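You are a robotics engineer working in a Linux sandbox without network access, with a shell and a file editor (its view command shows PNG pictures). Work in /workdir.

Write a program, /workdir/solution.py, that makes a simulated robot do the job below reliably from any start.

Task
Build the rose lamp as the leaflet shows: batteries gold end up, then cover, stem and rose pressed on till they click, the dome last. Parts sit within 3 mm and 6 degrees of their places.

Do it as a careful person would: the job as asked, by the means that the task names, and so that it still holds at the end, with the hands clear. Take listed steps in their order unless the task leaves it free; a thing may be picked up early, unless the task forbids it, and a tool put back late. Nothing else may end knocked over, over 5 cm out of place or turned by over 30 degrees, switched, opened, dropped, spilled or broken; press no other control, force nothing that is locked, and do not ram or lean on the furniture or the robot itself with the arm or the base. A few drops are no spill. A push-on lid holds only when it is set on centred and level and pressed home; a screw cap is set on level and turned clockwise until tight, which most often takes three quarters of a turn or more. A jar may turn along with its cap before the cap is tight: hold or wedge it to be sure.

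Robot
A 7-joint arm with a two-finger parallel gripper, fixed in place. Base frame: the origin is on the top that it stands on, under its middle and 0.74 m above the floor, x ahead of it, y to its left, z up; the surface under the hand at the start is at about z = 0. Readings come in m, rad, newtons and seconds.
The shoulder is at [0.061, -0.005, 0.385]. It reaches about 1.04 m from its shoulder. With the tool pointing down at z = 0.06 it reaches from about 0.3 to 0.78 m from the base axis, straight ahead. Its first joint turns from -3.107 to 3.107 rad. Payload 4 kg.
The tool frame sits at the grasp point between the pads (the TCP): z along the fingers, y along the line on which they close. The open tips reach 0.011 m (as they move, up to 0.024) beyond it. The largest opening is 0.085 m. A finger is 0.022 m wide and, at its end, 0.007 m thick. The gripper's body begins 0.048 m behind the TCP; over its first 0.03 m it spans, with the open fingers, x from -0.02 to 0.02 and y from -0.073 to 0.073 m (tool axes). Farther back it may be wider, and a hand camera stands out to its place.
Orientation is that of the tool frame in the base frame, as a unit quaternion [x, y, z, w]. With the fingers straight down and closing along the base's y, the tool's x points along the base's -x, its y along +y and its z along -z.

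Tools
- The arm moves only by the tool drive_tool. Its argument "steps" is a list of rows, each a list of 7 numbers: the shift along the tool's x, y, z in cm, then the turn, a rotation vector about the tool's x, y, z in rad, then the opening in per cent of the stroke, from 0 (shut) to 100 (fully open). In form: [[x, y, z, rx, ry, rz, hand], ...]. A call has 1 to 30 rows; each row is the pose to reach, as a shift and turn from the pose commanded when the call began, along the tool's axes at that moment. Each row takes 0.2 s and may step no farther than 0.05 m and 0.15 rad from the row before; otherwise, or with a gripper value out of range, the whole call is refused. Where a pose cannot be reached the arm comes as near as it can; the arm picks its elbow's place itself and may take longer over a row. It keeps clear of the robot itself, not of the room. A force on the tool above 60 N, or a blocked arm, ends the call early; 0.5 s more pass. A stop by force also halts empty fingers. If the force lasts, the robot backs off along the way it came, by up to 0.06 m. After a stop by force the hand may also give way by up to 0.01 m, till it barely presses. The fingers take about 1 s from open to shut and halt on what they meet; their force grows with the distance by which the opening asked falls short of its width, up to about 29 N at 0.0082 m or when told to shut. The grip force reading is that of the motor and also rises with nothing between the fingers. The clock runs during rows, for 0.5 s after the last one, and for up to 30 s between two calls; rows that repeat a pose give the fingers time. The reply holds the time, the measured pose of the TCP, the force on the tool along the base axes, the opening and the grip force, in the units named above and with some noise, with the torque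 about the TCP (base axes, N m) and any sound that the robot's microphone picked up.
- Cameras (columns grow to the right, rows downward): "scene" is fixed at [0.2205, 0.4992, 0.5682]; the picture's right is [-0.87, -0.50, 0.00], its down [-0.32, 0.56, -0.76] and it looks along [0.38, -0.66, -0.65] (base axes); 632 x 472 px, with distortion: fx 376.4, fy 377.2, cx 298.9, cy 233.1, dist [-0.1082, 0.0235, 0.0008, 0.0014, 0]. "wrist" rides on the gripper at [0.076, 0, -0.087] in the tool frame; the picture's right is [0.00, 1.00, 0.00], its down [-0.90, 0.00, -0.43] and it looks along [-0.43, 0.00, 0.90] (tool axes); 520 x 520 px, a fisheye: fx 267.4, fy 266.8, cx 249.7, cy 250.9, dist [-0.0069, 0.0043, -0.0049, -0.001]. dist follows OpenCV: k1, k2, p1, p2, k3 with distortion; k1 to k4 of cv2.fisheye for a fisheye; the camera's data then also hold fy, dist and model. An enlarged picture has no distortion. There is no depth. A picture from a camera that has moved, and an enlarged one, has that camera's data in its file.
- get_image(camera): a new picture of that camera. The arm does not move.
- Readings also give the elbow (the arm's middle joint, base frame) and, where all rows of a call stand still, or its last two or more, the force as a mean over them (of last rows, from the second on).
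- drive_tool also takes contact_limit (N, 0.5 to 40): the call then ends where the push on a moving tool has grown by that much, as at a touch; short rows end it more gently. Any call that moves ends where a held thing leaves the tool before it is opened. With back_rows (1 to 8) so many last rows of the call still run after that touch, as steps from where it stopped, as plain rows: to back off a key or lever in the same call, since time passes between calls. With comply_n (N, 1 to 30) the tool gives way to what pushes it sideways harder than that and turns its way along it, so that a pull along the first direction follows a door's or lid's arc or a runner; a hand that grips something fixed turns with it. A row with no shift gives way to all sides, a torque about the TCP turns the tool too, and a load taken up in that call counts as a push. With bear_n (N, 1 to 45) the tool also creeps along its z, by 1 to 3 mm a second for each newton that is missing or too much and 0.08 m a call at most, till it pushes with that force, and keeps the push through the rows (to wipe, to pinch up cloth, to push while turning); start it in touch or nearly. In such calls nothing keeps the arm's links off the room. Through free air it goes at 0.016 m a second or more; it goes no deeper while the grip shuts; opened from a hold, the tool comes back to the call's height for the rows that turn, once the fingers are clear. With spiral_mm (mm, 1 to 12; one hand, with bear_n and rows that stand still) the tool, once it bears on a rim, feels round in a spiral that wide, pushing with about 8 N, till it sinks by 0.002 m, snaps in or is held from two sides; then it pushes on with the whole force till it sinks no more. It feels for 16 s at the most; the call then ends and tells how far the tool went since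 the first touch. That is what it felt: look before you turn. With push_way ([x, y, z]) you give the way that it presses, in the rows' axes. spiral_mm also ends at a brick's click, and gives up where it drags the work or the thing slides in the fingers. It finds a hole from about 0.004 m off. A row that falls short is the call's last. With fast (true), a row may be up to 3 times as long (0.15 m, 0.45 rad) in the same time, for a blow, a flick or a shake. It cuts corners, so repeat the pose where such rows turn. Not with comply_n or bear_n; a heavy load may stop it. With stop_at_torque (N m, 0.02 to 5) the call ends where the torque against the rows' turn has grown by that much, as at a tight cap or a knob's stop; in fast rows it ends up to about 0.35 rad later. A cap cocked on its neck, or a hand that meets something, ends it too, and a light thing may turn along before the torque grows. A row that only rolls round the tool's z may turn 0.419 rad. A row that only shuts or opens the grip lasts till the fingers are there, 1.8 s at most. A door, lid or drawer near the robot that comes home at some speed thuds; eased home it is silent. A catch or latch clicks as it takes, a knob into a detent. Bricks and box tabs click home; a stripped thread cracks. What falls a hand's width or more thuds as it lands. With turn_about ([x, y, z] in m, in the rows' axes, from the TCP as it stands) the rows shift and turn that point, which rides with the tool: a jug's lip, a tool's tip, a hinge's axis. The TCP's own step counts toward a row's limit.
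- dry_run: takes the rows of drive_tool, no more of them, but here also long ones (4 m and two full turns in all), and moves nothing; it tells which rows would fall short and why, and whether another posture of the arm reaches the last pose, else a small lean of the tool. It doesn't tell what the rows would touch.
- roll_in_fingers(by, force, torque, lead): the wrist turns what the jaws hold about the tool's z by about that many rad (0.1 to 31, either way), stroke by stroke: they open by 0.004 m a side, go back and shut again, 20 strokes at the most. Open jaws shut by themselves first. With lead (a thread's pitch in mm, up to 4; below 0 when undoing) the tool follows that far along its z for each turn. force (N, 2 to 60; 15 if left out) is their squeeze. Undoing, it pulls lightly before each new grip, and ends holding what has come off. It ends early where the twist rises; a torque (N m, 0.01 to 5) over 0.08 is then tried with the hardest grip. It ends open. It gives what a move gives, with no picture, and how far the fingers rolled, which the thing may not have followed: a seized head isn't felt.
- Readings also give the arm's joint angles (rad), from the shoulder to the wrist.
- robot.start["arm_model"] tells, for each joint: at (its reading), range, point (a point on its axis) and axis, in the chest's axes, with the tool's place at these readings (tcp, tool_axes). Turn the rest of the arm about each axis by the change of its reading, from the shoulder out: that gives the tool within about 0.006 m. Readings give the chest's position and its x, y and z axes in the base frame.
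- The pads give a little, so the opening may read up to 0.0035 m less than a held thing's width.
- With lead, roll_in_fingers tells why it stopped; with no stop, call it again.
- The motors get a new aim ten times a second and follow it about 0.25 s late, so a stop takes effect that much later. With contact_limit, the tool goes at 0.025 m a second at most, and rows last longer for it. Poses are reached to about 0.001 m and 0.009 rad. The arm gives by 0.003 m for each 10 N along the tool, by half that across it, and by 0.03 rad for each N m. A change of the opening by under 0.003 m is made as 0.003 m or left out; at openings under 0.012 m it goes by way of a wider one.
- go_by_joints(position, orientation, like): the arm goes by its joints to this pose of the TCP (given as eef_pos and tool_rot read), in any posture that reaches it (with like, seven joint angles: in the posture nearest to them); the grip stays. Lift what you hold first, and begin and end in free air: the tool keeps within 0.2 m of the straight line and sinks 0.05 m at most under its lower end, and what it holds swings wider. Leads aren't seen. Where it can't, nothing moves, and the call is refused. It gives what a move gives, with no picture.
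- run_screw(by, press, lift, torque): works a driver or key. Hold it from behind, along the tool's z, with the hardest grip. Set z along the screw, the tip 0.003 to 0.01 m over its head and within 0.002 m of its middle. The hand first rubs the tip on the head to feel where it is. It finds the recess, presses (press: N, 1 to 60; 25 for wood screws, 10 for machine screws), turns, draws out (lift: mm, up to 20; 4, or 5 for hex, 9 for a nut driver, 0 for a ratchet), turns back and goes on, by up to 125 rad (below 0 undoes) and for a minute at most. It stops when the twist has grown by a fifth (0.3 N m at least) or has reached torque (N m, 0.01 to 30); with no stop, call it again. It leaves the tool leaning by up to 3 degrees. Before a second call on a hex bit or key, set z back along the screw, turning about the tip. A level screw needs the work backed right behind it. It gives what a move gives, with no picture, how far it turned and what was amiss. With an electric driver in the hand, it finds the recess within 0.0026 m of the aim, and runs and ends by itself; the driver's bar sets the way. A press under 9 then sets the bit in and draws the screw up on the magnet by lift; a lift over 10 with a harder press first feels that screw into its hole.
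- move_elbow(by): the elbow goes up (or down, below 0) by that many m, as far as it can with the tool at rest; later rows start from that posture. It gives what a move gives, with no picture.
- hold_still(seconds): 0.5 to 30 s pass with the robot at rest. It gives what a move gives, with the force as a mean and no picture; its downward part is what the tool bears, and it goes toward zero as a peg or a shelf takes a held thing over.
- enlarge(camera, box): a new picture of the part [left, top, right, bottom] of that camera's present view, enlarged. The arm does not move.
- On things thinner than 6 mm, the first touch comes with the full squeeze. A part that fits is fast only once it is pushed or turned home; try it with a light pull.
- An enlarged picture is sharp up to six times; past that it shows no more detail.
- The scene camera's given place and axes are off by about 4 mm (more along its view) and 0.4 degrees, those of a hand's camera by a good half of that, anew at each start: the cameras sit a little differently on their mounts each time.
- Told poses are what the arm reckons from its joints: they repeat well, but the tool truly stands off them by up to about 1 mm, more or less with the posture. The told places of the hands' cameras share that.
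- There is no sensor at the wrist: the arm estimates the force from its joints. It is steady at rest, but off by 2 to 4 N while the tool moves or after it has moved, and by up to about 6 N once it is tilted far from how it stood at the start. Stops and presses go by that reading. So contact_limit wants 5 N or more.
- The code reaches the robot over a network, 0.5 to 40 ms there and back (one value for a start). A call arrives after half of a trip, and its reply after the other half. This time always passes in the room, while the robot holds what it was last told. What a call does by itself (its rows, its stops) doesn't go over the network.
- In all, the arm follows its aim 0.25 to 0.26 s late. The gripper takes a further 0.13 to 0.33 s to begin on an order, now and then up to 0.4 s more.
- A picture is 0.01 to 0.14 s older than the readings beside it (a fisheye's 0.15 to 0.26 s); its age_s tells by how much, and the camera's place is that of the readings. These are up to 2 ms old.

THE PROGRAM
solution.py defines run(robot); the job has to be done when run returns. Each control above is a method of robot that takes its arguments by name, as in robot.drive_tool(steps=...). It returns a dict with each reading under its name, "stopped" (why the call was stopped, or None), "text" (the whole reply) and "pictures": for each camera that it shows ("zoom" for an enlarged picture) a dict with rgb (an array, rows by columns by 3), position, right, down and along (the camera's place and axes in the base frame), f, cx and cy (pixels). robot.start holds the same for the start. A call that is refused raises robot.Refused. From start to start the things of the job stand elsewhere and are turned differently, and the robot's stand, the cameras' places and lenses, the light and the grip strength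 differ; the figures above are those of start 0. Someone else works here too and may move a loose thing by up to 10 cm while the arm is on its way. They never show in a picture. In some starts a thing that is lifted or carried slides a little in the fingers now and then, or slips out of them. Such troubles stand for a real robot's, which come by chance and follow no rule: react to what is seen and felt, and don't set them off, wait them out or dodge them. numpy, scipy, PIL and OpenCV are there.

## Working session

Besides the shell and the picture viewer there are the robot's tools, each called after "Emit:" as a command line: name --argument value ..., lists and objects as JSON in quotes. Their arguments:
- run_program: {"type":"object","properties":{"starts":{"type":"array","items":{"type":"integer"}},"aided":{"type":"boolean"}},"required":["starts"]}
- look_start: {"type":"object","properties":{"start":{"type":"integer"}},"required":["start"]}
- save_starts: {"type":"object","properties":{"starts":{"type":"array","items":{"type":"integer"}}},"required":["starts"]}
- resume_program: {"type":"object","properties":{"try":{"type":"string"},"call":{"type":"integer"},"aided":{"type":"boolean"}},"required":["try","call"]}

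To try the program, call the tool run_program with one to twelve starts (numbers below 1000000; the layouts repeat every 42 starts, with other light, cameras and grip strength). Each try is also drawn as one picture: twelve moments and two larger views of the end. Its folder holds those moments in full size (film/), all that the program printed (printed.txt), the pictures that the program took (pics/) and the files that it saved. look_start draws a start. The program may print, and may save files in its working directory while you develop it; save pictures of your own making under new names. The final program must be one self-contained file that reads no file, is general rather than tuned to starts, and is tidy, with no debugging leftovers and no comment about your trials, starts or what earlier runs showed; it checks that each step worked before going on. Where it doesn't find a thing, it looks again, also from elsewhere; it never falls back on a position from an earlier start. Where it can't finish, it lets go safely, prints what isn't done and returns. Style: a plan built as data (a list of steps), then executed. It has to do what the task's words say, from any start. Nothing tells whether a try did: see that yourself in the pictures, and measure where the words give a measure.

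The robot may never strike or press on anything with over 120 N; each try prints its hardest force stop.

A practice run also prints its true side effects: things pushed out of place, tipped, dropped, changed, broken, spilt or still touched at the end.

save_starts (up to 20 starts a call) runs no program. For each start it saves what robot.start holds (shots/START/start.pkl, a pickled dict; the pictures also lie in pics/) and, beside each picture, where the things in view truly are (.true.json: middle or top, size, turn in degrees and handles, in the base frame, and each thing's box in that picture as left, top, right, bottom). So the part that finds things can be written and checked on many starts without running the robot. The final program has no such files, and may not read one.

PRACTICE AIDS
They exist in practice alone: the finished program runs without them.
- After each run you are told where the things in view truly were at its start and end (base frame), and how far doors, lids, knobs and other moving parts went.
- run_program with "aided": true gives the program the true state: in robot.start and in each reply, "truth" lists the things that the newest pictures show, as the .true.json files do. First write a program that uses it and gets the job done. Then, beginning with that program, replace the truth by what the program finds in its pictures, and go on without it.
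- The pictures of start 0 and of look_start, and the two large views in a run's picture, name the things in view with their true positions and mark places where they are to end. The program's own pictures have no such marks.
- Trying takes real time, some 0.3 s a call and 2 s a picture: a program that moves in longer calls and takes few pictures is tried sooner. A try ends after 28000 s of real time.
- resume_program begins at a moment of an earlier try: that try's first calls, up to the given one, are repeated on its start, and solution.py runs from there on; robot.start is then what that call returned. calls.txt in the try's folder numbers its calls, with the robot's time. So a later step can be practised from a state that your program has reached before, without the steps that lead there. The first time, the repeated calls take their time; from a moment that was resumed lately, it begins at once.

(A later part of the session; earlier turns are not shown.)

```bash
cd /workdir; ls; wc -l src/*.py; cat src/a_geom.py src/b_arm.py src/c_cam.py
```

```text
__pycache__
build.sh
dev
log.txt
pics
runs
sheet.py
shots
solution.py
src
start0
tab.py
tmp
   172 src/a_geom.py
   233 src/b_arm.py
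   154 src/c_cam.py
   173 src/d_shape.py
   108 src/e_kit.py
   167 src/f_find.py
   196 src/g_room.py
   172 src/h_plan.py
   278 src/i_scout.py
   417 src/j_job.py
  2070 total
"""Builds the rose lamp: finds the parts with the wrist camera and fits them as the leaflet shows."""
from collections import namedtuple
from contextlib import suppress
from functools import lru_cache
from itertools import product, takewhile

import cv2
import numpy as np
from scipy.spatial.transform import Rotation

rad = np.radians
UP = np.array([0.0, 0.0, 1.0])


class Trouble(Exception):
    """A step did not work out; it may be tried again."""


class Blocked(Trouble):
    """The arm can't get to where it is sent."""


# ---------------------------------------------------------------- geometry

def unit(v):
    v = np.asarray(v, float)
    return v / np.maximum(np.linalg.norm(v, axis=-1, keepdims=True), 1e-12)


def wrap(angle):
    return (angle + np.pi) % (2 * np.pi) - np.pi


def spin(vector):
    return Rotation.from_rotvec(vector).as_matrix()


def turn_of(matrix):
    return Rotation.from_matrix(matrix).as_rotvec()


def rot_y(a):
    return np.array([[np.cos(a), 0, np.sin(a)], [0, 1, 0], [-np.sin(a), 0, np.cos(a)]])


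def rot_z(a):
    return np.array([[np.cos(a), -np.sin(a), 0], [np.sin(a), np.cos(a), 0], [0, 0, 1]])


def level(heading):
    return np.array([np.cos(heading), np.sin(heading), 0.0])


def angle_between(a, b):
    return float(np.arccos(np.clip(unit(a) @ unit(b), -1, 1)))


def swing(a, b):
    """The shortest rotation that takes direction a to direction b."""
    axis = np.cross(a, b)
    if np.linalg.norm(axis) < 1e-9:
        axis = np.cross(a, [0.6, 0.8, 0.0])
    return spin(unit(axis) * angle_between(a, b))


def aim(heading, pitch=0.0, roll=0.0):
    """Tool axes. The camera faces the heading; pitch swings the fingers from straight down
    toward the heading and roll swings them to its left."""
    return rot_z(heading) @ rot_y(-pitch) @ spin([roll, 0, 0]) @ np.diag([-1.0, 1.0, -1.0])


class Pose:
    """A place p and axes R (columns)."""

    def __init__(self, p, R=None):
        self.p = np.array(p, float)
        self.R = np.eye(3) if R is None else np.array(R, float)

    def __matmul__(self, other):
        return Pose(self.at(other.p), self.R @ other.R)

    def at(self, points):
        return np.asarray(points, float) @ self.R.T + self.p

    def inv(self):
        return Pose(-self.R.T @ self.p, self.R.T)

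    def moved(self, shift):
        return Pose(self.p + shift, self.R)

    def raised(self, height):
        return self.moved(height * UP)

    def turned(self, angle):
        return Pose(self.p, self.R @ rot_z(angle))

    @property
    def axis(self):
        return self.R[:, 2]

    @property
    def yaw(self):
        return float(np.arctan2(self.R[1, 0], self.R[0, 0]))


ORIGIN = Pose([0, 0, 0])


def line(a, b, stride=0.03, twist=0.12):
    """Evenly spaced poses from a (left out) to b."""
    turn = turn_of(a.R.T @ b.R)
    n = int(max(1, np.ceil(np.linalg.norm(b.p - a.p) / stride), np.ceil(np.linalg.norm(turn) / twist)))
    return [Pose(a.p + (b.p - a.p) * k / n, a.R @ spin(turn * k / n)) for k in range(1, n + 1)]


def spread(spots, apart):
    """Those of the spots that lie this far from all that were taken before them."""
    taken = []
    for spot in spots:
        if all(np.linalg.norm((spot - other)[:2]) > apart for other in taken):
            taken.append(spot)
    return taken


def solid(pose, low, high, rounded=False):
    """A block, or a cylinder along z, from low to high in the axes of a pose.
    It is kept as slabs: rows of a normal, the offset of the middle and half the thickness."""
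    half = np.abs(np.subtract(high, low)) / 2
    normals, halves = np.eye(3), half
    if rounded:
        normals = np.array([level(t) for t in np.arange(6) * np.pi / 6] + [UP])
        halves = [half[0]] * 6 + [half[2]]
    normals = normals @ pose.R.T
    return np.column_stack([normals, normals @ pose.at(np.add(low, high) / 2), halves])


def skin(front, back, step, rounded=False):
    """Points on a tapering block, or a cone, between two rectangles (x from, x to, y from, y to, z)."""
    front, back = np.array(front, float), np.array(back, float)
    points = []
    for x0, x1, y0, y1, z in np.linspace(front, back, 1 + int(np.ceil(abs(front[4] - back[4]) / step))):
        u, v = (a.ravel() for a in np.meshgrid(*[np.linspace(-1, 1, 1 + int(np.ceil(abs(size) / step)))
                                                 for size in (x1 - x0, y1 - y0)]))
        out = np.maximum(np.abs(u), np.abs(v))
        if rounded:
            u, v = np.array([u, v]) * out / np.maximum(np.hypot(u, v), 1e-9)
        layer = np.column_stack([x0 + (x1 - x0) * (u + 1) / 2, y0 + (y1 - y0) * (v + 1) / 2, np.full(len(u), z)])
        points.append(layer[out == 1] if points else layer)
    return np.vstack(points)


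class Solids:
    """Several solids, to keep away from or to be hidden by."""

    def __init__(self, solids):
        slabs = np.array([np.resize(s, (7, 5)) for s in solids], np.float32)
        self.normals, self.offsets, self.halves = slabs[..., :3], slabs[..., 3:4], slabs[..., 4:]

    def gap(self, points):
        """How far each point is from the nearest solid, at the least."""
        outside = self.normals @ points.T.astype(np.float32)
        outside -= self.offsets
        np.abs(outside, out=outside)
        outside -= self.halves
        return outside.max(axis=1).min(axis=0)

    def hide(self, eye, points, margin=0.0008):
        """Which points lie in or behind a solid as seen from the eye."""
        start, way = self.normals @ eye[:, None] - self.offsets, self.normals @ (points - eye).T + 1e-12
        a, b = (-self.halves - margin - start) / way, (self.halves + margin - start) / way
        enter, leave = np.minimum(a, b).max(axis=1), np.maximum(a, b).min(axis=1)
        return np.any((enter < leave) & (enter < 1) & (enter > 0), axis=0)


# ---------------------------------------------------------------- the arm

STROKE = 0.085
PAD = 0.011  # half the width of a finger
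CAMERA = Pose([0.076, 0, -0.087], rot_y(-np.arcsin(0.43)) @ rot_z(np.pi / 2))


def tip_reach(opening):
    """How far the fingertips reach beyond the TCP; they swing forward as they shut."""
    return np.sqrt(0.0575 ** 2 - (opening / 2 - 0.0057) ** 2) - 0.0333


def hand_blocks(opening):
    """What the camera sees of the fingers and the palm, as blocks in the tool's axes."""
    y, z = opening / 2, tip_reach(opening)
    links = ((PAD, 0.007, 0.0, 0.038), (0.009, 0.014, 0.006, 0.04), (0.015, 0.031, 0.036, 0.06))
    blocks = [((-x, side * y, z - far), (x, side * (y + thick), z - near))
              for side in (-1, 1) for x, thick, near, far in links]
    return blocks + [((-0.02, -0.073, -0.095), (0.02, 0.073, -0.048))]


@lru_cache(maxsize=None)
def hand_points(opening):
    """Points on the hand, its camera and the wrist, and the room that each of them needs (drawn in mm)."""
    y, z = 500 * opening, 1000 * tip_reach(opening)
    wide = 63 + 0.25 * y
    finger = [(skin((-11, 11, y, y + 7, z), (-11, 11, y, y + 7, z - 38), 5), 0),
              (skin((-7.5, 7.5, y + 7, y + 13, z - 6.5), (-13.5, 13.5, y + 7, y + 32, z - 45), 6), 0),
              (skin((-14, 14, y, y + 32, z - 45), (-20, 20, 0, wide, -70), 9), 1),
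              (skin((-20, 20, 0, wide, -70), (-20, 20, 0, wide - 8, -88), 10), 1)]
    parts = finger + [(points * [1, -1, 1], room) for points, room in finger] + [
        (skin((-12, 12, -20, 20, -48), (-38, 38, -40, 40, -100), 9, True), 1),
        (skin((-38, 38, -38, 38, -100), (-38, 38, -38, 38, -200), 14, True), 3),
        (skin((-42, 42, -42, 42, -200), (-50, 50, -50, 50, -360), 22, True), 8),
        (skin((-55, -30, -18, 18, -84), (-55, -30, -18, 18, -121), 10), 1),
        (skin((72, 90, -15, 15, -83), (58, 98, -15, 15, -100), 9), 2),
        (skin((50, 98, -15, 15, -105), (33, 85, -15, 15, -125), 12), 2),
        (skin((33, 79, -46, 46, -132), (33, 79, -46, 46, -173), 14), 3)]
    return (np.vstack([points for points, _ in parts]) / 1000,
            np.concatenate([np.full(len(points), room / 1000) for points, room in parts]))


class Chain:
    """Closed-form kinematics of the arm with its elbow straight up."""

    def __init__(self, start):
        model = start["arm_model"]
        points = np.array(model["point"])
        self.shoulder = np.array(start["chest position"]) + [points[0][0], points[0][1], 0.0]
        self.upper = np.linalg.norm(points[3] - points[1])
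        self.fore = np.linalg.norm(points[5] - points[3])
        self.hand = np.linalg.norm(np.array(model["tcp"]) - points[5])
        self.low, self.high = np.array(model["range"]).T

    def pose(self, q):
        R = rot_z(q[0]) @ rot_y(q[1])
        p = self.shoulder + self.upper * R[:, 2]
        R = R @ rot_z(-q[2]) @ rot_y(q[3])
        p = p + self.fore * R[:, 2]
        R = R @ rot_z(-q[4]) @ rot_y(q[5]) @ rot_z(np.pi - q[6])
        return Pose(p + self.hand * R[:, 2], R)

    def joints(self, pose):
        """Joint angles for a tool pose, or None beyond the reach."""
        w = pose.p - self.hand * pose.axis - self.shoulder
        far = np.linalg.norm(w)
        bend = (far ** 2 - self.upper ** 2 - self.fore ** 2) / (2 * self.upper * self.fore)
        if abs(bend) >= 1:
            return None
        q1, q4 = np.arctan2(w[1], w[0]), np.arccos(bend)
        q2 = np.arccos(w[2] / far) - np.arctan2(self.fore * np.sin(q4), self.upper + self.fore * bend)
        M = (rot_z(q1) @ rot_y(q2 + q4)).T @ pose.R
        return np.array([q1, q2, 0.0, q4, -np.arctan2(M[1, 2], M[0, 2]), np.arccos(np.clip(M[2, 2], -1, 1)),
                         wrap(np.pi - np.arctan2(M[2, 1], -M[2, 0]))])

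    def stretch(self, pose):
        """The share of the arm's length that a pose takes."""
        return np.linalg.norm(pose.p - self.hand * pose.axis - self.shoulder) / (self.upper + self.fore)

    def ease(self, pose):
        """How far (rad) a pose is from the ends of the joints and from singular postures."""
        q = self.joints(pose)
        if q is None:
            return -1.0
        wrist = pose.p - self.hand * pose.axis - self.shoulder
        return min(np.min(q - self.low), np.min(self.high - q), q[3] - 0.25, q[5] - 0.15, 2.2 - abs(q[4]),
                   1.9 - abs(q[0]), 5 * (np.hypot(*wrist[:2]) - 0.2))

    def elbow(self, q):
        return self.shoulder + self.upper * (rot_z(q[0]) @ rot_y(q[1]))[:, 2]

    def forearm(self, pose):
        """Points from the elbow to the wrist."""
        return np.linspace(self.elbow(self.joints(pose)), pose.p - self.hand * pose.axis, 9)

    def stray(self, q):
        """How far the elbow is from its highest place."""
        upright = self.joints(self.pose(q))
        return 0.0 if upright is None else np.linalg.norm(self.elbow(q) - self.elbow(upright))

    def nearest(self, q, pose):
        """The joint angles in which the arm, moving them as little as it can, gets from q to a pose nearby."""
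        def towards(other):
            return np.concatenate([other.p - now.p, turn_of(other.R @ now.R.T)])

        now = self.pose(q)
        slope = np.column_stack([towards(self.pose(q + 1e-5 * e)) / 1e-5 for e in np.eye(7)])
        return q + np.linalg.pinv(slope, 0.01) @ towards(pose)

    def inward(self, point):
        """The heading from a point to the arm's base."""
        return float(np.arctan2(self.shoulder[1] - point[1], self.shoulder[0] - point[0]))

    def arc(self, a, b, qa=None):
        """Poses from a to b along which the joints turn evenly and the height changes evenly."""
        qa, qb = self.joints(a) if qa is None else qa, self.joints(b)
        if qa is None or qb is None:
            return None
        n = 1 + int(np.abs(qb - qa).max() / 0.25)
        while True:
            shares = np.linspace(0, 1, n + 1)
            path = [self.pose(qa + s * (qb - qa)) for s in shares]
            path = [pose.raised(a.p[2] + s * (b.p[2] - a.p[2]) - pose.p[2]) for s, pose in zip(shares, path)]
            longest = max(max(np.linalg.norm(u.p - v.p) / 0.035, np.linalg.norm(turn_of(u.R.T @ v.R)) / 0.13)
                          for u, v in zip(path, path[1:]))
            if longest <= 1:
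                return path[1:]
            n = int(n * longest) + 1


class Arm:
    """Moves the tool through poses and keeps the newest readings."""

    def __init__(self, robot):
        self.robot = robot
        self.chain = Chain(robot.start)
        self.now = robot.start
        self.asked = STROKE
        self.clicked = False
        self.knocks = 0

    @property
    def pose(self):
        return Pose(self.now["eef_pos"], Rotation.from_quat(self.now["tool_rot"]).as_matrix())

    @property
    def q(self):
        return np.array(self.now["joint angles"])

    @property
    def opening(self):
        return self.now["opening"]

    def take(self, reply):
        """Keeps the readings of a move. Tells why it was stopped, if it was."""
        self.now = reply
        self.clicked |= any(sound in str(reply.get("heard")) for sound in ("snap", "click"))
        if "left the tool" in (reply["stopped"] or ""):
            raise Trouble("the part slipped out of the fingers")
        return reply["stopped"]

    def drive(self, poses, **options):
        """One call through the poses."""
        back = self.pose.inv()
        hand = float(np.clip(100 * self.asked / STROKE, 0, 100))
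        steps = [[*map(float, 100 * step.p), *map(float, turn_of(step.R)), hand] for step in (back @ p for p in poses)]
        return self.take(self.robot.drive_tool(steps=steps, **options))

    def follow(self, path):
        """Drives through the poses, in as few calls as the rows' limits allow.
        Where the arm meets something, it goes back a little."""
        while path:
            here = self.pose
            path = line(here, path[0], 0.048, 0.145) + path[1:]
            n = 1
            while n < min(30, len(path)) and np.linalg.norm(turn_of(here.R.T @ path[n].R)) < 2.9:
                n += 1
            if self.drive(path[:n]):
                why, way = self.now["stopped"], [here] + path[:n]
                reached = np.argmin([np.linalg.norm(pose.at(CAMERA.p) - self.pose.at(CAMERA.p)) for pose in way])
                self.knocks += 1
                self.drive(line(self.pose, way[max(reached - 2, 0)]))
                raise Blocked("the arm was " + why)
            path = path[n:]

    def sweep(self, path, leeway):
        """Follows a path that turns the tool in free air only. The elbow strays as the tool turns, and is
        brought back up before it has strayed farther than the leeway."""
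        q, done = self.q, 0
        for k, (pose, after) in enumerate(zip(path, path[1:]), 1):
            q = self.chain.nearest(self.chain.nearest(q, pose), after)
            if self.chain.stray(q) > leeway and not np.allclose(pose.R, after.R, atol=1e-3):
                self.follow(path[done:k])
                self.raise_elbow()
                q, done = self.q, k
        self.follow(path[done:])

    def go(self, pose, stride=0.03):
        self.follow(line(self.pose, pose, stride) + [pose])

    def settle(self, pose):
        """Goes to a pose nearby as exactly as the arm can."""
        self.go(pose, 0.01)
        for _ in range(3):
            if np.linalg.norm(self.pose.p - pose.p) > 0.0003:
                self.follow([pose] * 2)

    def bear(self, force, path=None, **options):
        """Pushes straight down with this force, for a while or along a path."""
        way = [float(x) for x in -self.pose.R[2]]
        return self.drive(path or [self.pose] * 10, bear_n=force, push_way=way, **options)

    def feel(self, pose, limit, stride):
        """Creeps toward a pose till the push on the tool has grown by the limit. Tells whether it did."""
        path = line(self.pose, pose, stride) + [pose]
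        return any(self.drive(path[k:k + 30], contact_limit=limit) for k in range(0, len(path), 30))

    def raise_elbow(self):
        """Brings the elbow back up. The tool swings by a few millimetres meanwhile."""
        if self.chain.stray(self.q) > 0.08:
            self.take(self.robot.move_elbow(by=0.3))
        upright = self.chain.joints(self.pose)
        if self.chain.stray(self.q) > 0.012 and abs(upright[6] - self.q[6]) < np.pi:
            with suppress(self.robot.Refused):
                self.take(self.robot.go_by_joints(position=self.now["eef_pos"], orientation=self.now["tool_rot"],
                                                  like=[float(x) for x in upright]))

    def grip(self, opening):
        self.asked = min(opening, STROKE)
        self.drive([self.pose] * 2)
        return self.opening


# ---------------------------------------------------------------- pictures

def soft(x, width):
    return np.clip(0.5 + x / (2 * width), 0, 1)


def sample(image, pixels):
    pixels = pixels.astype(np.float32)
    return cv2.remap(image, pixels[..., 0], pixels[..., 1], cv2.INTER_LINEAR, borderMode=cv2.BORDER_REPLICATE)


def hues(rgb):
    """For each pixel: log(red / green), log(blue / green) and the brightness, 1 for the lit table."""
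    rgb = cv2.GaussianBlur(np.asarray(rgb, np.float32), (0, 0), 0.8) + 4
    light = rgb.max(axis=2) / max(np.percentile(rgb[::4, ::4, 0], 90), 130)
    return np.log(rgb[..., 0] / rgb[..., 1]), np.log(rgb[..., 2] / rgb[..., 1]), light


def tint_of(rgb):
    """A camera's colour cast, judged by the wooden table."""
    a, b, light = hues(rgb)
    tint = (0.0, 0.0)
    for _ in range(5):
        red, blue = a - 0.12 - tint[0], b + 0.25 - tint[1]
        wood = (np.abs(red) < 0.14) & (np.abs(red - blue) < 0.15) & (light > 0.7)
        if wood.sum() > 200:
            tint = (np.median(a[wood]) - 0.12, np.median(b[wood]) + 0.25)
    return tint


# How much a pixel looks like a colour, from its hues.
COLOURS = {
    "green": lambda a, b, v: soft(np.minimum(-a, 0.02 - b) - 0.07, 0.05) * soft(-a - b - 0.14, 0.06),
    "red": lambda a, b, v: soft(a - 0.75, 0.15) * soft(a - b - 0.6, 0.15) * soft(b + 0.45, 0.15),
    "gold": lambda a, b, v: (soft(-b - 0.5 * a - 0.36, 0.07) * soft(a + 0.03, 0.05) * soft(-b - 1.6 * a, 0.1)
                             * soft(v - 0.3, 0.1)),
    "navy": lambda a, b, v: (soft(0.43 + 1.2 * np.maximum(b - 0.03, 0) - v, 0.07) * soft(b + 0.16, 0.06)
                             * soft(0.2 - a, 0.05) * soft(a + 1.5 * b + 0.15, 0.1)),
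    "brown": lambda a, b, v: soft(a - 0.24, 0.06) * soft(0.75 - a, 0.1) * soft(b + 0.55, 0.1) * soft(0.85 - v, 0.1),
    "grey": lambda a, b, v: soft(0.13 - np.abs(a), 0.05) * soft(0.17 - np.abs(b), 0.05) * soft(0.7 - v, 0.1),
    "hole": lambda a, b, v: soft(0.24 - v, 0.08),
    "dark": lambda a, b, v: soft(0.4 - v, 0.1) * soft(0.17 - np.abs(a), 0.06),
    "board": lambda a, b, v: soft(b - a - 0.01, 0.025) * soft(0.1 - np.abs(b), 0.03) * soft(v - 0.35, 0.08),
    "paper": lambda a, b, v: soft(b + 0.16, 0.04) * soft(a - b - 0.02, 0.03) * soft(v - 0.55, 0.1),
    "table": lambda a, b, v: (soft(a - b - 0.26, 0.04) * soft(b + 0.42, 0.05) * soft(0.24 - a, 0.04)
                              * soft(v - 0.35, 0.1)),
}


class View:
    """One picture with its camera. For the wrist camera, mount holds the correction of its told place
    (first three numbers) and axes (last three), and opening tells where the fingers hide things."""

    def __init__(self, data, tint=None, mount=None, opening=None):
        self.rgb = np.asarray(data["rgb"])
        self.tint = tint or tint_of(self.rgb)
        u, _, v = np.linalg.svd(np.column_stack([data["right"], data["down"], data["along"]]))
        self.told = Pose(data["position"], u @ v)
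        self.mount = mount
        tool = self.told @ CAMERA.inv()
        self.hand = [] if opening is None else [solid(tool, *corners) for corners in hand_blocks(opening)]
        self.f = np.array([data["f"], data.get("fy", data["f"])])
        self.centre = np.array([data["cx"], data["cy"]])
        self.model = data.get("model")
        self.dist = np.array(data["dist"], float) if self.model else None
        self.size = np.array(self.rgb.shape[1::-1])
        self.maps = {}

    @property
    def pose(self):
        return self.told if self.mount is None else self.told @ Pose(self.mount[:3], spin(self.mount[3:]))

    def pixels(self, points, pose=None):
        """Where points lie in the picture."""
        pose = pose or self.pose
        v = (np.asarray(points, float) - pose.p) @ pose.R
        if self.model == "fisheye":
            r = np.maximum(np.linalg.norm(v[..., :2], axis=-1, keepdims=True), 1e-12)
            t = np.minimum(np.arctan2(r, v[..., 2:]), 1.45)
            xy = v[..., :2] / r * t * (1 + sum(k * t ** (2 * i + 2) for i, k in enumerate(self.dist)))
        else:
            xy = v[..., :2] / np.maximum(v[..., 2:], 1e-4)
            if self.model:
                square = np.minimum(np.sum(xy ** 2, axis=-1, keepdims=True), 3.0)
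                xy = xy * (1 + self.dist[0] * square + self.dist[1] * square ** 2)
        return xy * self.f + self.centre

    def rays(self, pixels):
        """The directions, in the base frame, in which pixels look."""
        xy = (np.asarray(pixels, float) - self.centre) / self.f
        if self.model == "fisheye":
            r = t = np.maximum(np.linalg.norm(xy, axis=-1, keepdims=True), 1e-12)
            for _ in range(5):
                t = r / (1 + sum(k * t ** (2 * i + 2) for i, k in enumerate(self.dist)))
            v = np.concatenate([xy / r * np.sin(t), np.cos(t)], -1)
        else:
            v = unit(np.concatenate([xy, np.ones_like(xy[..., :1])], -1))
        return v @ self.pose.R.T

    def ground(self, pixels, height):
        """Where the rays through these pixels meet a level plane."""
        rays, eye = self.rays(pixels), self.pose.p
        return eye + rays * (height - eye[2]) / np.minimum(rays[..., 2:], -1e-3)

    def shows(self, pixels, margin=0):
        return np.all((pixels >= margin) & (pixels <= self.size - 1 - margin), axis=-1)

    def colour(self, name):
        """How much each pixel looks like a colour, from 0 to 1."""
        if name not in self.maps:
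            a, b, light = hues(self.rgb)
            self.maps[name] = COLOURS[name](a - self.tint[0], b - self.tint[1], light).astype(np.float32)
        return self.maps[name]

    def clear(self):
        """The pixels that show the room, not the hand or the rim of the lens."""
        if "clear" not in self.maps:
            grid = np.stack(np.meshgrid(*[np.arange(1.5, n, 4) for n in self.size]), -1)
            rays, eye = self.rays(grid).reshape(-1, 3), self.told.p
            clear = rays @ self.told.axis > np.cos(rad(61))
            if self.hand:
                clear &= ~Solids(self.hand).hide(eye, eye + rays, 0.002)
            self.maps["clear"] = cv2.resize(clear.reshape(grid.shape[:2]).astype(np.uint8), self.rgb.shape[1::-1]) > 0
        return self.maps["clear"]


class Eye:
    """The wrist camera. Its pictures lag, so the arm rests a moment before each."""

    def __init__(self, arm):
        self.arm = arm
        self.mount = np.zeros(6)
        self.lens = View(arm.robot.start["pictures"]["wrist"])

    def view(self, data):
        return View(data, self.lens.tint, self.mount, self.arm.opening)

    def whole(self):
        self.arm.follow([self.arm.pose])
        return self.view(self.arm.robot.get_image(camera="wrist")["pictures"]["wrist"])

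    def scene(self):
        return View(self.arm.robot.get_image(camera="scene")["pictures"]["scene"])

    def zoom(self, point, radius):
        """An enlarged picture of the ball of this radius round a point."""
        self.arm.follow([self.arm.pose])
        camera = self.arm.pose @ CAMERA
        half = np.clip(self.lens.f[0] * radius / np.linalg.norm(point - camera.p), 40, 170)
        middle = np.clip(self.lens.pixels(point, camera), half, self.lens.size - 1 - half)
        box = [int(round(x)) for x in (*(middle - half), *(middle + half))]
        return self.view(self.arm.robot.enlarge(camera="wrist", box=box)["pictures"]["zoom"])
```

```bash
cd /workdir; cat src/d_shape.py src/e_kit.py
```

```text
# ---------------------------------------------------------------- shapes and their outlines

def ring(radius, z, at=(0.0, 0.0)):
    t = np.linspace(0, 2 * np.pi, 48, endpoint=False)
    return np.column_stack([at[0] + radius * np.cos(t), at[1] + radius * np.sin(t), np.full(len(t), z)])


def barrel(colour, *profile):
    """A convex solid of revolution from its (radius, height) corners, in mm."""
    return colour, np.vstack([ring(r, z) for r, z in profile]) / 1000, 0


def disc(colour, radius, z, facing=1, at=(0.0, 0.0)):
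    """A round mark that is seen from above (facing 1) or from below (-1), in mm."""
    return colour, ring(radius, z, at) / 1000, facing


def block(colour, low, high, facing=0):
    return colour, np.array(list(product(*zip(low, high)))) / 1000, facing


def sheet(colour, outline):
    """A flat figure in the y-z plane, from one half of its outline, in mm."""
    yz = np.vstack([outline, np.array(outline)[::-1] * [-1, 1]])
    return colour, np.column_stack([np.zeros(len(yz)), yz]) / 1000, None


class Shape:
    """A thing drawn as coloured patches (colour, points, facing), stacked along its z axis.
    A patch is the hull of its points; one with facing None is a flat polygon."""

    def __init__(self, *patches):
        self.colours = np.array([patch[0] for patch in patches] + [""])
        self.vague = np.array([patch[0] not in COLOURS for patch in patches] + [False])
        self.facing = [patch[2] for patch in patches]
        self.points = np.vstack([patch[1] for patch in patches])
        self.first = np.cumsum([0] + [len(patch[1]) for patch in patches])
        self.height = np.array([patch[1][:, 2].mean() for patch in patches])

    def draw(self, pixels, eye_height, size):
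        """From its points' pixels: a picture of patch numbers (-1 outside) and each patch's border."""
        pixels = np.clip(pixels, -3000, 3000)
        labels = np.full(size[::-1], -1, np.int16)
        borders = []
        for k in np.argsort(-np.abs(self.height - eye_height), kind="stable"):
            if self.facing[k] and self.facing[k] * (eye_height - self.height[k]) <= 0:
                continue
            index = np.arange(self.first[k], self.first[k + 1])
            if self.facing[k] is not None:
                index = index[cv2.convexHull(pixels[index].astype(np.float32), returnPoints=False)[:, 0]]
            cv2.fillPoly(labels, [np.round(pixels[index] * 16).astype(np.int32)], int(k), shift=4)
            borders.append((k, index))
        return labels, borders

    def stamp(self, view, pose, floor=0.0):
        """The part of a picture round the thing, as slices, and the patch numbers there."""
        points = pose.at(self.points)
        points[:, 2] = np.maximum(points[:, 2], floor)
        pixels, eye = view.pixels(points), view.pose.p
        margin = 2 + 0.005 * view.f[0] / np.linalg.norm(pose.p - eye)
        low = np.clip(pixels.min(axis=0) - margin, 0, view.size - 1).astype(int)
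        high = np.clip(pixels.max(axis=0) + margin + 1, low + 1, view.size).astype(int)
        labels, _ = self.draw(pixels - low, (eye - pose.p) @ pose.axis, tuple(high - low))
        return (slice(low[1], high[1]), slice(low[0], high[0])), labels

    def outline(self, view, pose, blockers=(), spacing=5.0):
        """Points on the visible borders between colours: their places on the thing, their outward
        normals in the picture and the colours inside and outside."""
        pixels, eye = np.clip(view.pixels(pose.at(self.points)), -3000, 3000), view.pose.p
        labels, borders = self.draw(pixels, (eye - pose.p) @ pose.axis, tuple(view.size))
        rank = np.full(len(self.colours), -1)
        rank[[k for k, _ in borders]] = np.arange(len(borders))
        rows = []
        for k, i in borders:
            j = np.roll(i, -1)
            edge = pixels[j] - pixels[i]
            length = np.linalg.norm(edge, axis=1)
            ends = np.cumsum(length)
            marks = np.arange(spacing / 2, ends[-1], spacing)
            side = np.searchsorted(ends, marks)
            rest = ((ends[side] - marks) / length[side])[:, None]
            sense = np.sign(np.sum(pixels[i, 0] * pixels[j, 1] - pixels[j, 0] * pixels[i, 1]))
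            rows.append(np.column_stack([self.points[i[side]] * rest + self.points[j[side]] * (1 - rest),
                                         sense * unit(edge[side][:, ::-1] * [1, -1]), np.full(len(side), k)]))
        rows = np.vstack(rows)
        at = view.pixels(pose.at(rows[:, :3]))
        keep = view.shows(at, 6)
        if view.hand or blockers:
            keep &= ~Solids([*view.hand, *blockers]).hide(eye, pose.at(rows[:, :3]))
        local, normal, patch, at = rows[keep, :3], rows[keep, 3:5], rows[keep, 5].astype(int), at[keep]
        inner, outer = (labels[tuple(np.round(at + s * normal).astype(int).T[::-1])] for s in (-2, 2))
        keep = (inner == patch) & (self.colours[outer] != self.colours[patch]) & (rank[outer] < rank[patch])
        return local[keep], normal[keep], self.colours[patch[keep]], self.colours[outer[keep]]


def find_edges(view, at, normal, inside, outside, reach):
    """Searches along each normal for the border. Gives its offset in pixels and its strength."""
    width = 2 if reach <= 4 else 4
    steps = np.arange(-reach - width - 1, reach + width + 2, dtype=np.float32)
    tangent = normal[:, ::-1] * [1, -1]
    lines = at[:, None] + steps[None, :, None] * normal[:, None]

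    def jump(profile):
        total = np.cumsum(profile, axis=1)
        n = len(steps) - 2 * width
        before = total[:, width - 1:width - 1 + n] - total[:, :n] + profile[:, :n]
        return (total[:, 2 * width:] - total[:, width:width + n] - before) / width

    rgb = sum(sample(view.rgb, lines + s * tangent[:, None]).astype(np.float32) for s in (-1.5, 0, 1.5)) / 3
    contrast = np.linalg.norm(jump(rgb), axis=2)
    fits = np.zeros(lines.shape[:2], np.float32)
    for names, sign in ((inside, -1), (outside, 1)):
        for name in set(names) & set(COLOURS):
            fits[names == name] += sign * sample(view.colour(name), lines[names == name])
    offsets = steps[width:-width]
    score = (np.clip(jump(fits), -0.1, 1) + 0.15) * np.sqrt(contrast) * np.exp(-0.4 * (offsets / (reach + 1)) ** 2)
    rows = np.arange(len(at))
    best = 1 + np.argmax(score[:, 1:-1], axis=1)
    for _ in range(2):
        near = np.clip(best[:, None] + [-1, 0, 1], 1, len(offsets) - 2)
        best = near[rows, np.argmax(contrast[rows[:, None], near], axis=1)]
    left, peak, right = (contrast[rows, best + s] for s in (-1, 0, 1))
    shift = np.clip(0.5 * (left - right) / np.minimum(left - 2 * peak + right, -1e-3), -1, 1)
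    strength = soft(peak - 14, 8) * (peak >= np.maximum(left, right)) * soft(score[rows, best] - 1.2, 1.0)
    return offsets[best] + shift, strength


def fit_outline(shape, pose, views, leeway, frame=None, reach=0.006, blockers=(), mount=None):
    """Moves a shape till its outline lies on the edges in the pictures.

    leeway tells how far the given pose may be off: shifts along and turns about the axes of the
    frame. With mount, the wrist camera's correction is fitted too, in place.
    Gives the pose and the share of the outline that lies on an edge."""
    frame = frame or Pose(pose.p)
    scale = np.array([*leeway, *([0.003] * 3 + [0.005] * 3 if mount is not None else [])], float)
    x = np.zeros(len(scale))
    if mount is not None:
        x[6:] = mount / scale[6:]

    def place(x):
        step = x * scale
        if mount is not None:
            mount[:] = step[6:]
        return frame @ Pose(step[:3], spin(step[3:6])) @ frame.inv() @ pose

    def misses(x):
        now = place(x)
        return np.concatenate([np.sum((view.pixels(now.at(local)) - goal) * normal, axis=1)
                               for view, local, normal, goal in edges])

    for span in [reach / 2 ** k for k in range(6) if reach / 2 ** k > 0.0006] + [0.0005]:
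        now, edges, strength, scatter = place(x), [], [], []
        for view in views:
            local, normal, inside, outside = shape.outline(view, now, blockers)
            if len(local):
                per_metre = view.f[0] / np.linalg.norm(now.at(local.mean(axis=0)) - view.pose.p)
                pixels = int(np.clip(round(span * per_metre), 3, 60))
                at = view.pixels(now.at(local))
                offset, found = find_edges(view, at, normal, inside, outside, pixels)
                edges.append((view, local, normal, at + normal * offset[:, None]))
                strength += list(found)
                scatter += [max(0.7, pixels / 5)] * len(found)
        if len(strength) < 12:
            return now, 0.0
        strength, scatter = np.array(strength), np.array(scatter)
        for widen in (3.0, 1.5, 1.0, 1.0):
            miss = misses(x) / scatter
            slope = np.column_stack([(misses(x + 1e-3 * e) / scatter - miss) / 1e-3 for e in np.eye(len(x))])
            weight = 0.25 * strength / (1 + (miss / widen) ** 2) ** 1.5
            x = x - np.linalg.solve(slope.T @ (slope * weight[:, None]) + np.eye(len(x)), slope.T @ (weight * miss) + x)
    return place(x), float(np.mean((strength > 0.3) & (np.abs(misses(x)) < 1.5)))


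# ---------------------------------------------------------------- the kit (shapes in mm, from each part's foot)

FELT, DECK, BOARD_TOP = 0.034, 0.040, 0.018
BOARD = np.array([0.1, 0.145, 0.0])  # half its size
BOARD_SHAPE = Shape(*[(colour, skin((-0.1, 0.1, -0.145, 0.145, z), (-0.1, 0.1, -0.145, 0.145, BOARD_TOP), 0.025), 0)
                      for colour, z in (("plywood", 0.0), ("board", BOARD_TOP))])
WELLS = [0.0175 * level(rad(t)) for t in (90, 210, 330)]
SLOTS = [np.array([x, 0.0, 0.0]) for x in (-0.038, 0.038)]

# colours: those that it is found by; the first of them lies round the height `middle`
# bulk:    blocks (half x, half y, from z, to z) and cylinders (radius, from z, to z) that enclose it
# rests:   each way that it can rest: the tilt, the height of its foot, the turn about its own axis
#          and whether it is steady enough to be put down so
# sockets: the depth of the holes that take it, by the height of their rims
Kind = namedtuple("Kind", "count shape colours middle bulk rests sockets grips")
Rest = namedtuple("Rest", "tilt foot turn steady", defaults=[0, True])

# The pads close on a `width` and should touch between the heights `span`. Their tips stay within the
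# heights `window` and, coming from the side, pass the axis by `depth` at most. `turn` (degrees about
# the axis) is the closing line's; None closes on the two ends. The fingers' angle to the axis lies in `pitches`.
Grip = namedtuple("Grip", "width span window depth turn pitches", defaults=[0, (0, 180)])

KIT = {
    "base": Kind(
        1, Shape(barrel("brown", (62, 0), (63, 3), (63, 10), (58, 25.5)), barrel("brown", (47.5, 25.5), (47.5, 34)),
                 disc("green", 47.5, 34), barrel("hole", (26.2, 34), (26.2, 40)), disc("grey", 26.2, 40),
                 *[disc("hole", 7.4, 40.01, 1, 1000 * well[:2]) for well in WELLS],
                 *[block("hole", (1000 * x - 1.6, -5, 34.01), (1000 * x + 1.6, 5, 34.01), 1) for x, _, _ in SLOTS]),
        ("green", "brown"), 34, [(63, 0, 27), (47.5, 27, 34), (26.2, 34, 40)], [Rest(0, 0)], {}, []),
    "dome": Kind(
        1, Shape(barrel("brass", (52, 0), (52, 4)), disc("glass", 49.5, 4), barrel("gold", (5.9, 121), (4.5, 130)),
                 barrel("gold", (8, 130), (10, 132), (10, 141), (8, 143))),
        ("gold",), 134, [(52, 0, 100), (42, 100, 115), (25, 115, 121), (10, 121, 143)], [Rest(0, 0)], {},
        [Grip(20, (131, 142), (125, 200), 20)]),
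    "cover": Kind(
        1, Shape(barrel("green", (29.3, 0), (29.3, 26.8), (27.7, 30.6), (24.8, 34), (14, 36.3)),
                 disc("gold", 5.4, 36.4), disc("dark", 26.8, -0.01, -1)),
        ("green", "gold", "dark"), 18, [(30, 0, 37)], [Rest(0, 0), Rest(90, 30), Rest(180, 37)], {},
        [Grip(60, (8, 28), (10, 30), 20)]),
    "rose": Kind(
        1, Shape(barrel("green", (9, 0), (9, 11)), disc("hole", 2.7, -0.01, -1),
                 barrel("red", (9, 11), (14.5, 13.5), (19.5, 19.5), (21.8, 30), (11, 37), (3, 38))),
        ("red", "green"), 26, [(9, 0, 11), (21.5, 11, 40)],
        [Rest(0, 0), Rest(59, 7.7), Rest(83, 17.5), Rest(128, 35), Rest(180, 40)], {},
        [Grip(43, (22, 34), (17, 38), 18)]),
    "leaf": Kind(
        2, Shape(sheet("green", [(7.2, 22.8), (10.3, 26.6), (14.2, 31.8), (17.3, 37.8), (19.4, 44.3), (20.1, 50.8),
                                 (19.5, 57.8), (17.7, 64.6), (13.6, 72), (6.8, 67.1), (2.4, 61.3), (0, 57.1)]),
                 block("green", (-2, -7, 12), (2, 7, 26)), block("green", (-1.3, -4.6, 0), (1.3, 4.6, 12))),
        ("green",), 43, [(2, 7, 0, 26), (3, 20, 26, 62), (3, 17, 62, 72)],
        [Rest(90, 2), Rest(72, 4.6, 90), Rest(0, 0, steady=False)], {BOARD_TOP: 12, FELT: 12},
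        [Grip(2, (52, 62), (52, 200), 20, 90), Grip(40, (44, 56), (25, 200), 1.7, 0, (0, 60)),
         Grip(14, (13, 22), (-9, 22), 1.7, 0, (70, 180))]),
    "battery": Kind(
        3, Shape(barrel("navy", (6.5, 0), (7, 0.6), (7, 33)), barrel("gold", (7, 33), (7, 48.6)),
                 disc("shine", 6.95, 48.6), barrel("steel", (2.6, 49), (2.6, 50.4))),
        ("gold", "navy"), 41, [(7, 0, 50.5)], [Rest(0, 0), Rest(90, 7), Rest(180, 50.5)], {BOARD_TOP: 14, DECK: 34},
        [Grip(14, (37, 49), (37, 200), 5.5), Grip(14, (12, 44), (12, 48), 5.5), Grip(50.5, None, None, 5.5, None)]),
    "stem": Kind(
        1, Shape(barrel("steel", (2.3, 0), (2.9, 0.8), (2.9, 11)), barrel("green", (6, 11), (6, 31), (5.5, 33)),
                 barrel("white", (2.5, 33), (2.5, 42.6), (1.5, 43.8))),
        ("green",), 22, [(3, 0, 11), (6, 11, 33), (2.5, 33, 44)],
        [Rest(90, 6), Rest(0, 0, steady=False), Rest(180, 44, steady=False)], {BOARD_TOP: 11},
        [Grip(12, (16, 32), (17, 200), 4.5), Grip(12, (14, 32), (13.5, 200), 4.5), Grip(12, (14, 32), (13.5, 200), 2.5),
         Grip(44, None, None, 4.5, None)]),
}


class Thing:
    """A part of the kit, its pose and the height of what it rests on."""

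    def __init__(self, name, pose, floor=0.0):
        self.name, self.kind, self.pose, self.floor = name, KIT[name], pose, floor
        self.seat = None  # its pose on the base, once it is fitted
        self.views = []  # the close pictures that its pose was measured in
        self.misses = 0  # how often it was reached for in vain

    @property
    def middle(self):
        return self.pose.at([0, 0, self.kind.middle / 1000])

    @property
    def length(self):
        return self.kind.bulk[-1][-1] / 1000

    @property
    def centre(self):
        return self.pose.at([0, 0, self.length / 2])

    @property
    def radius(self):
        """That of a ball round its centre that holds it."""
        return np.hypot(self.length / 2, max(max(piece[:-2]) for piece in self.kind.bulk) / 1000)

    def blocks(self):
        for *half, low, high in self.kind.bulk:
            yield (np.array([-half[0], -half[-1], low]) / 1000, np.array([half[0], half[-1], high]) / 1000,
                   len(half) == 1)

    def solids(self):
        return [solid(self.pose, *piece) for piece in self.blocks()]

    def points(self):
        """Points on its bulk, in its own axes."""
        return np.vstack([skin((-x, x, -y, y, low[2]), (-x, x, -y, y, z), 0.012, rounded)
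                          for low, (x, y, z), rounded in self.blocks()])
```

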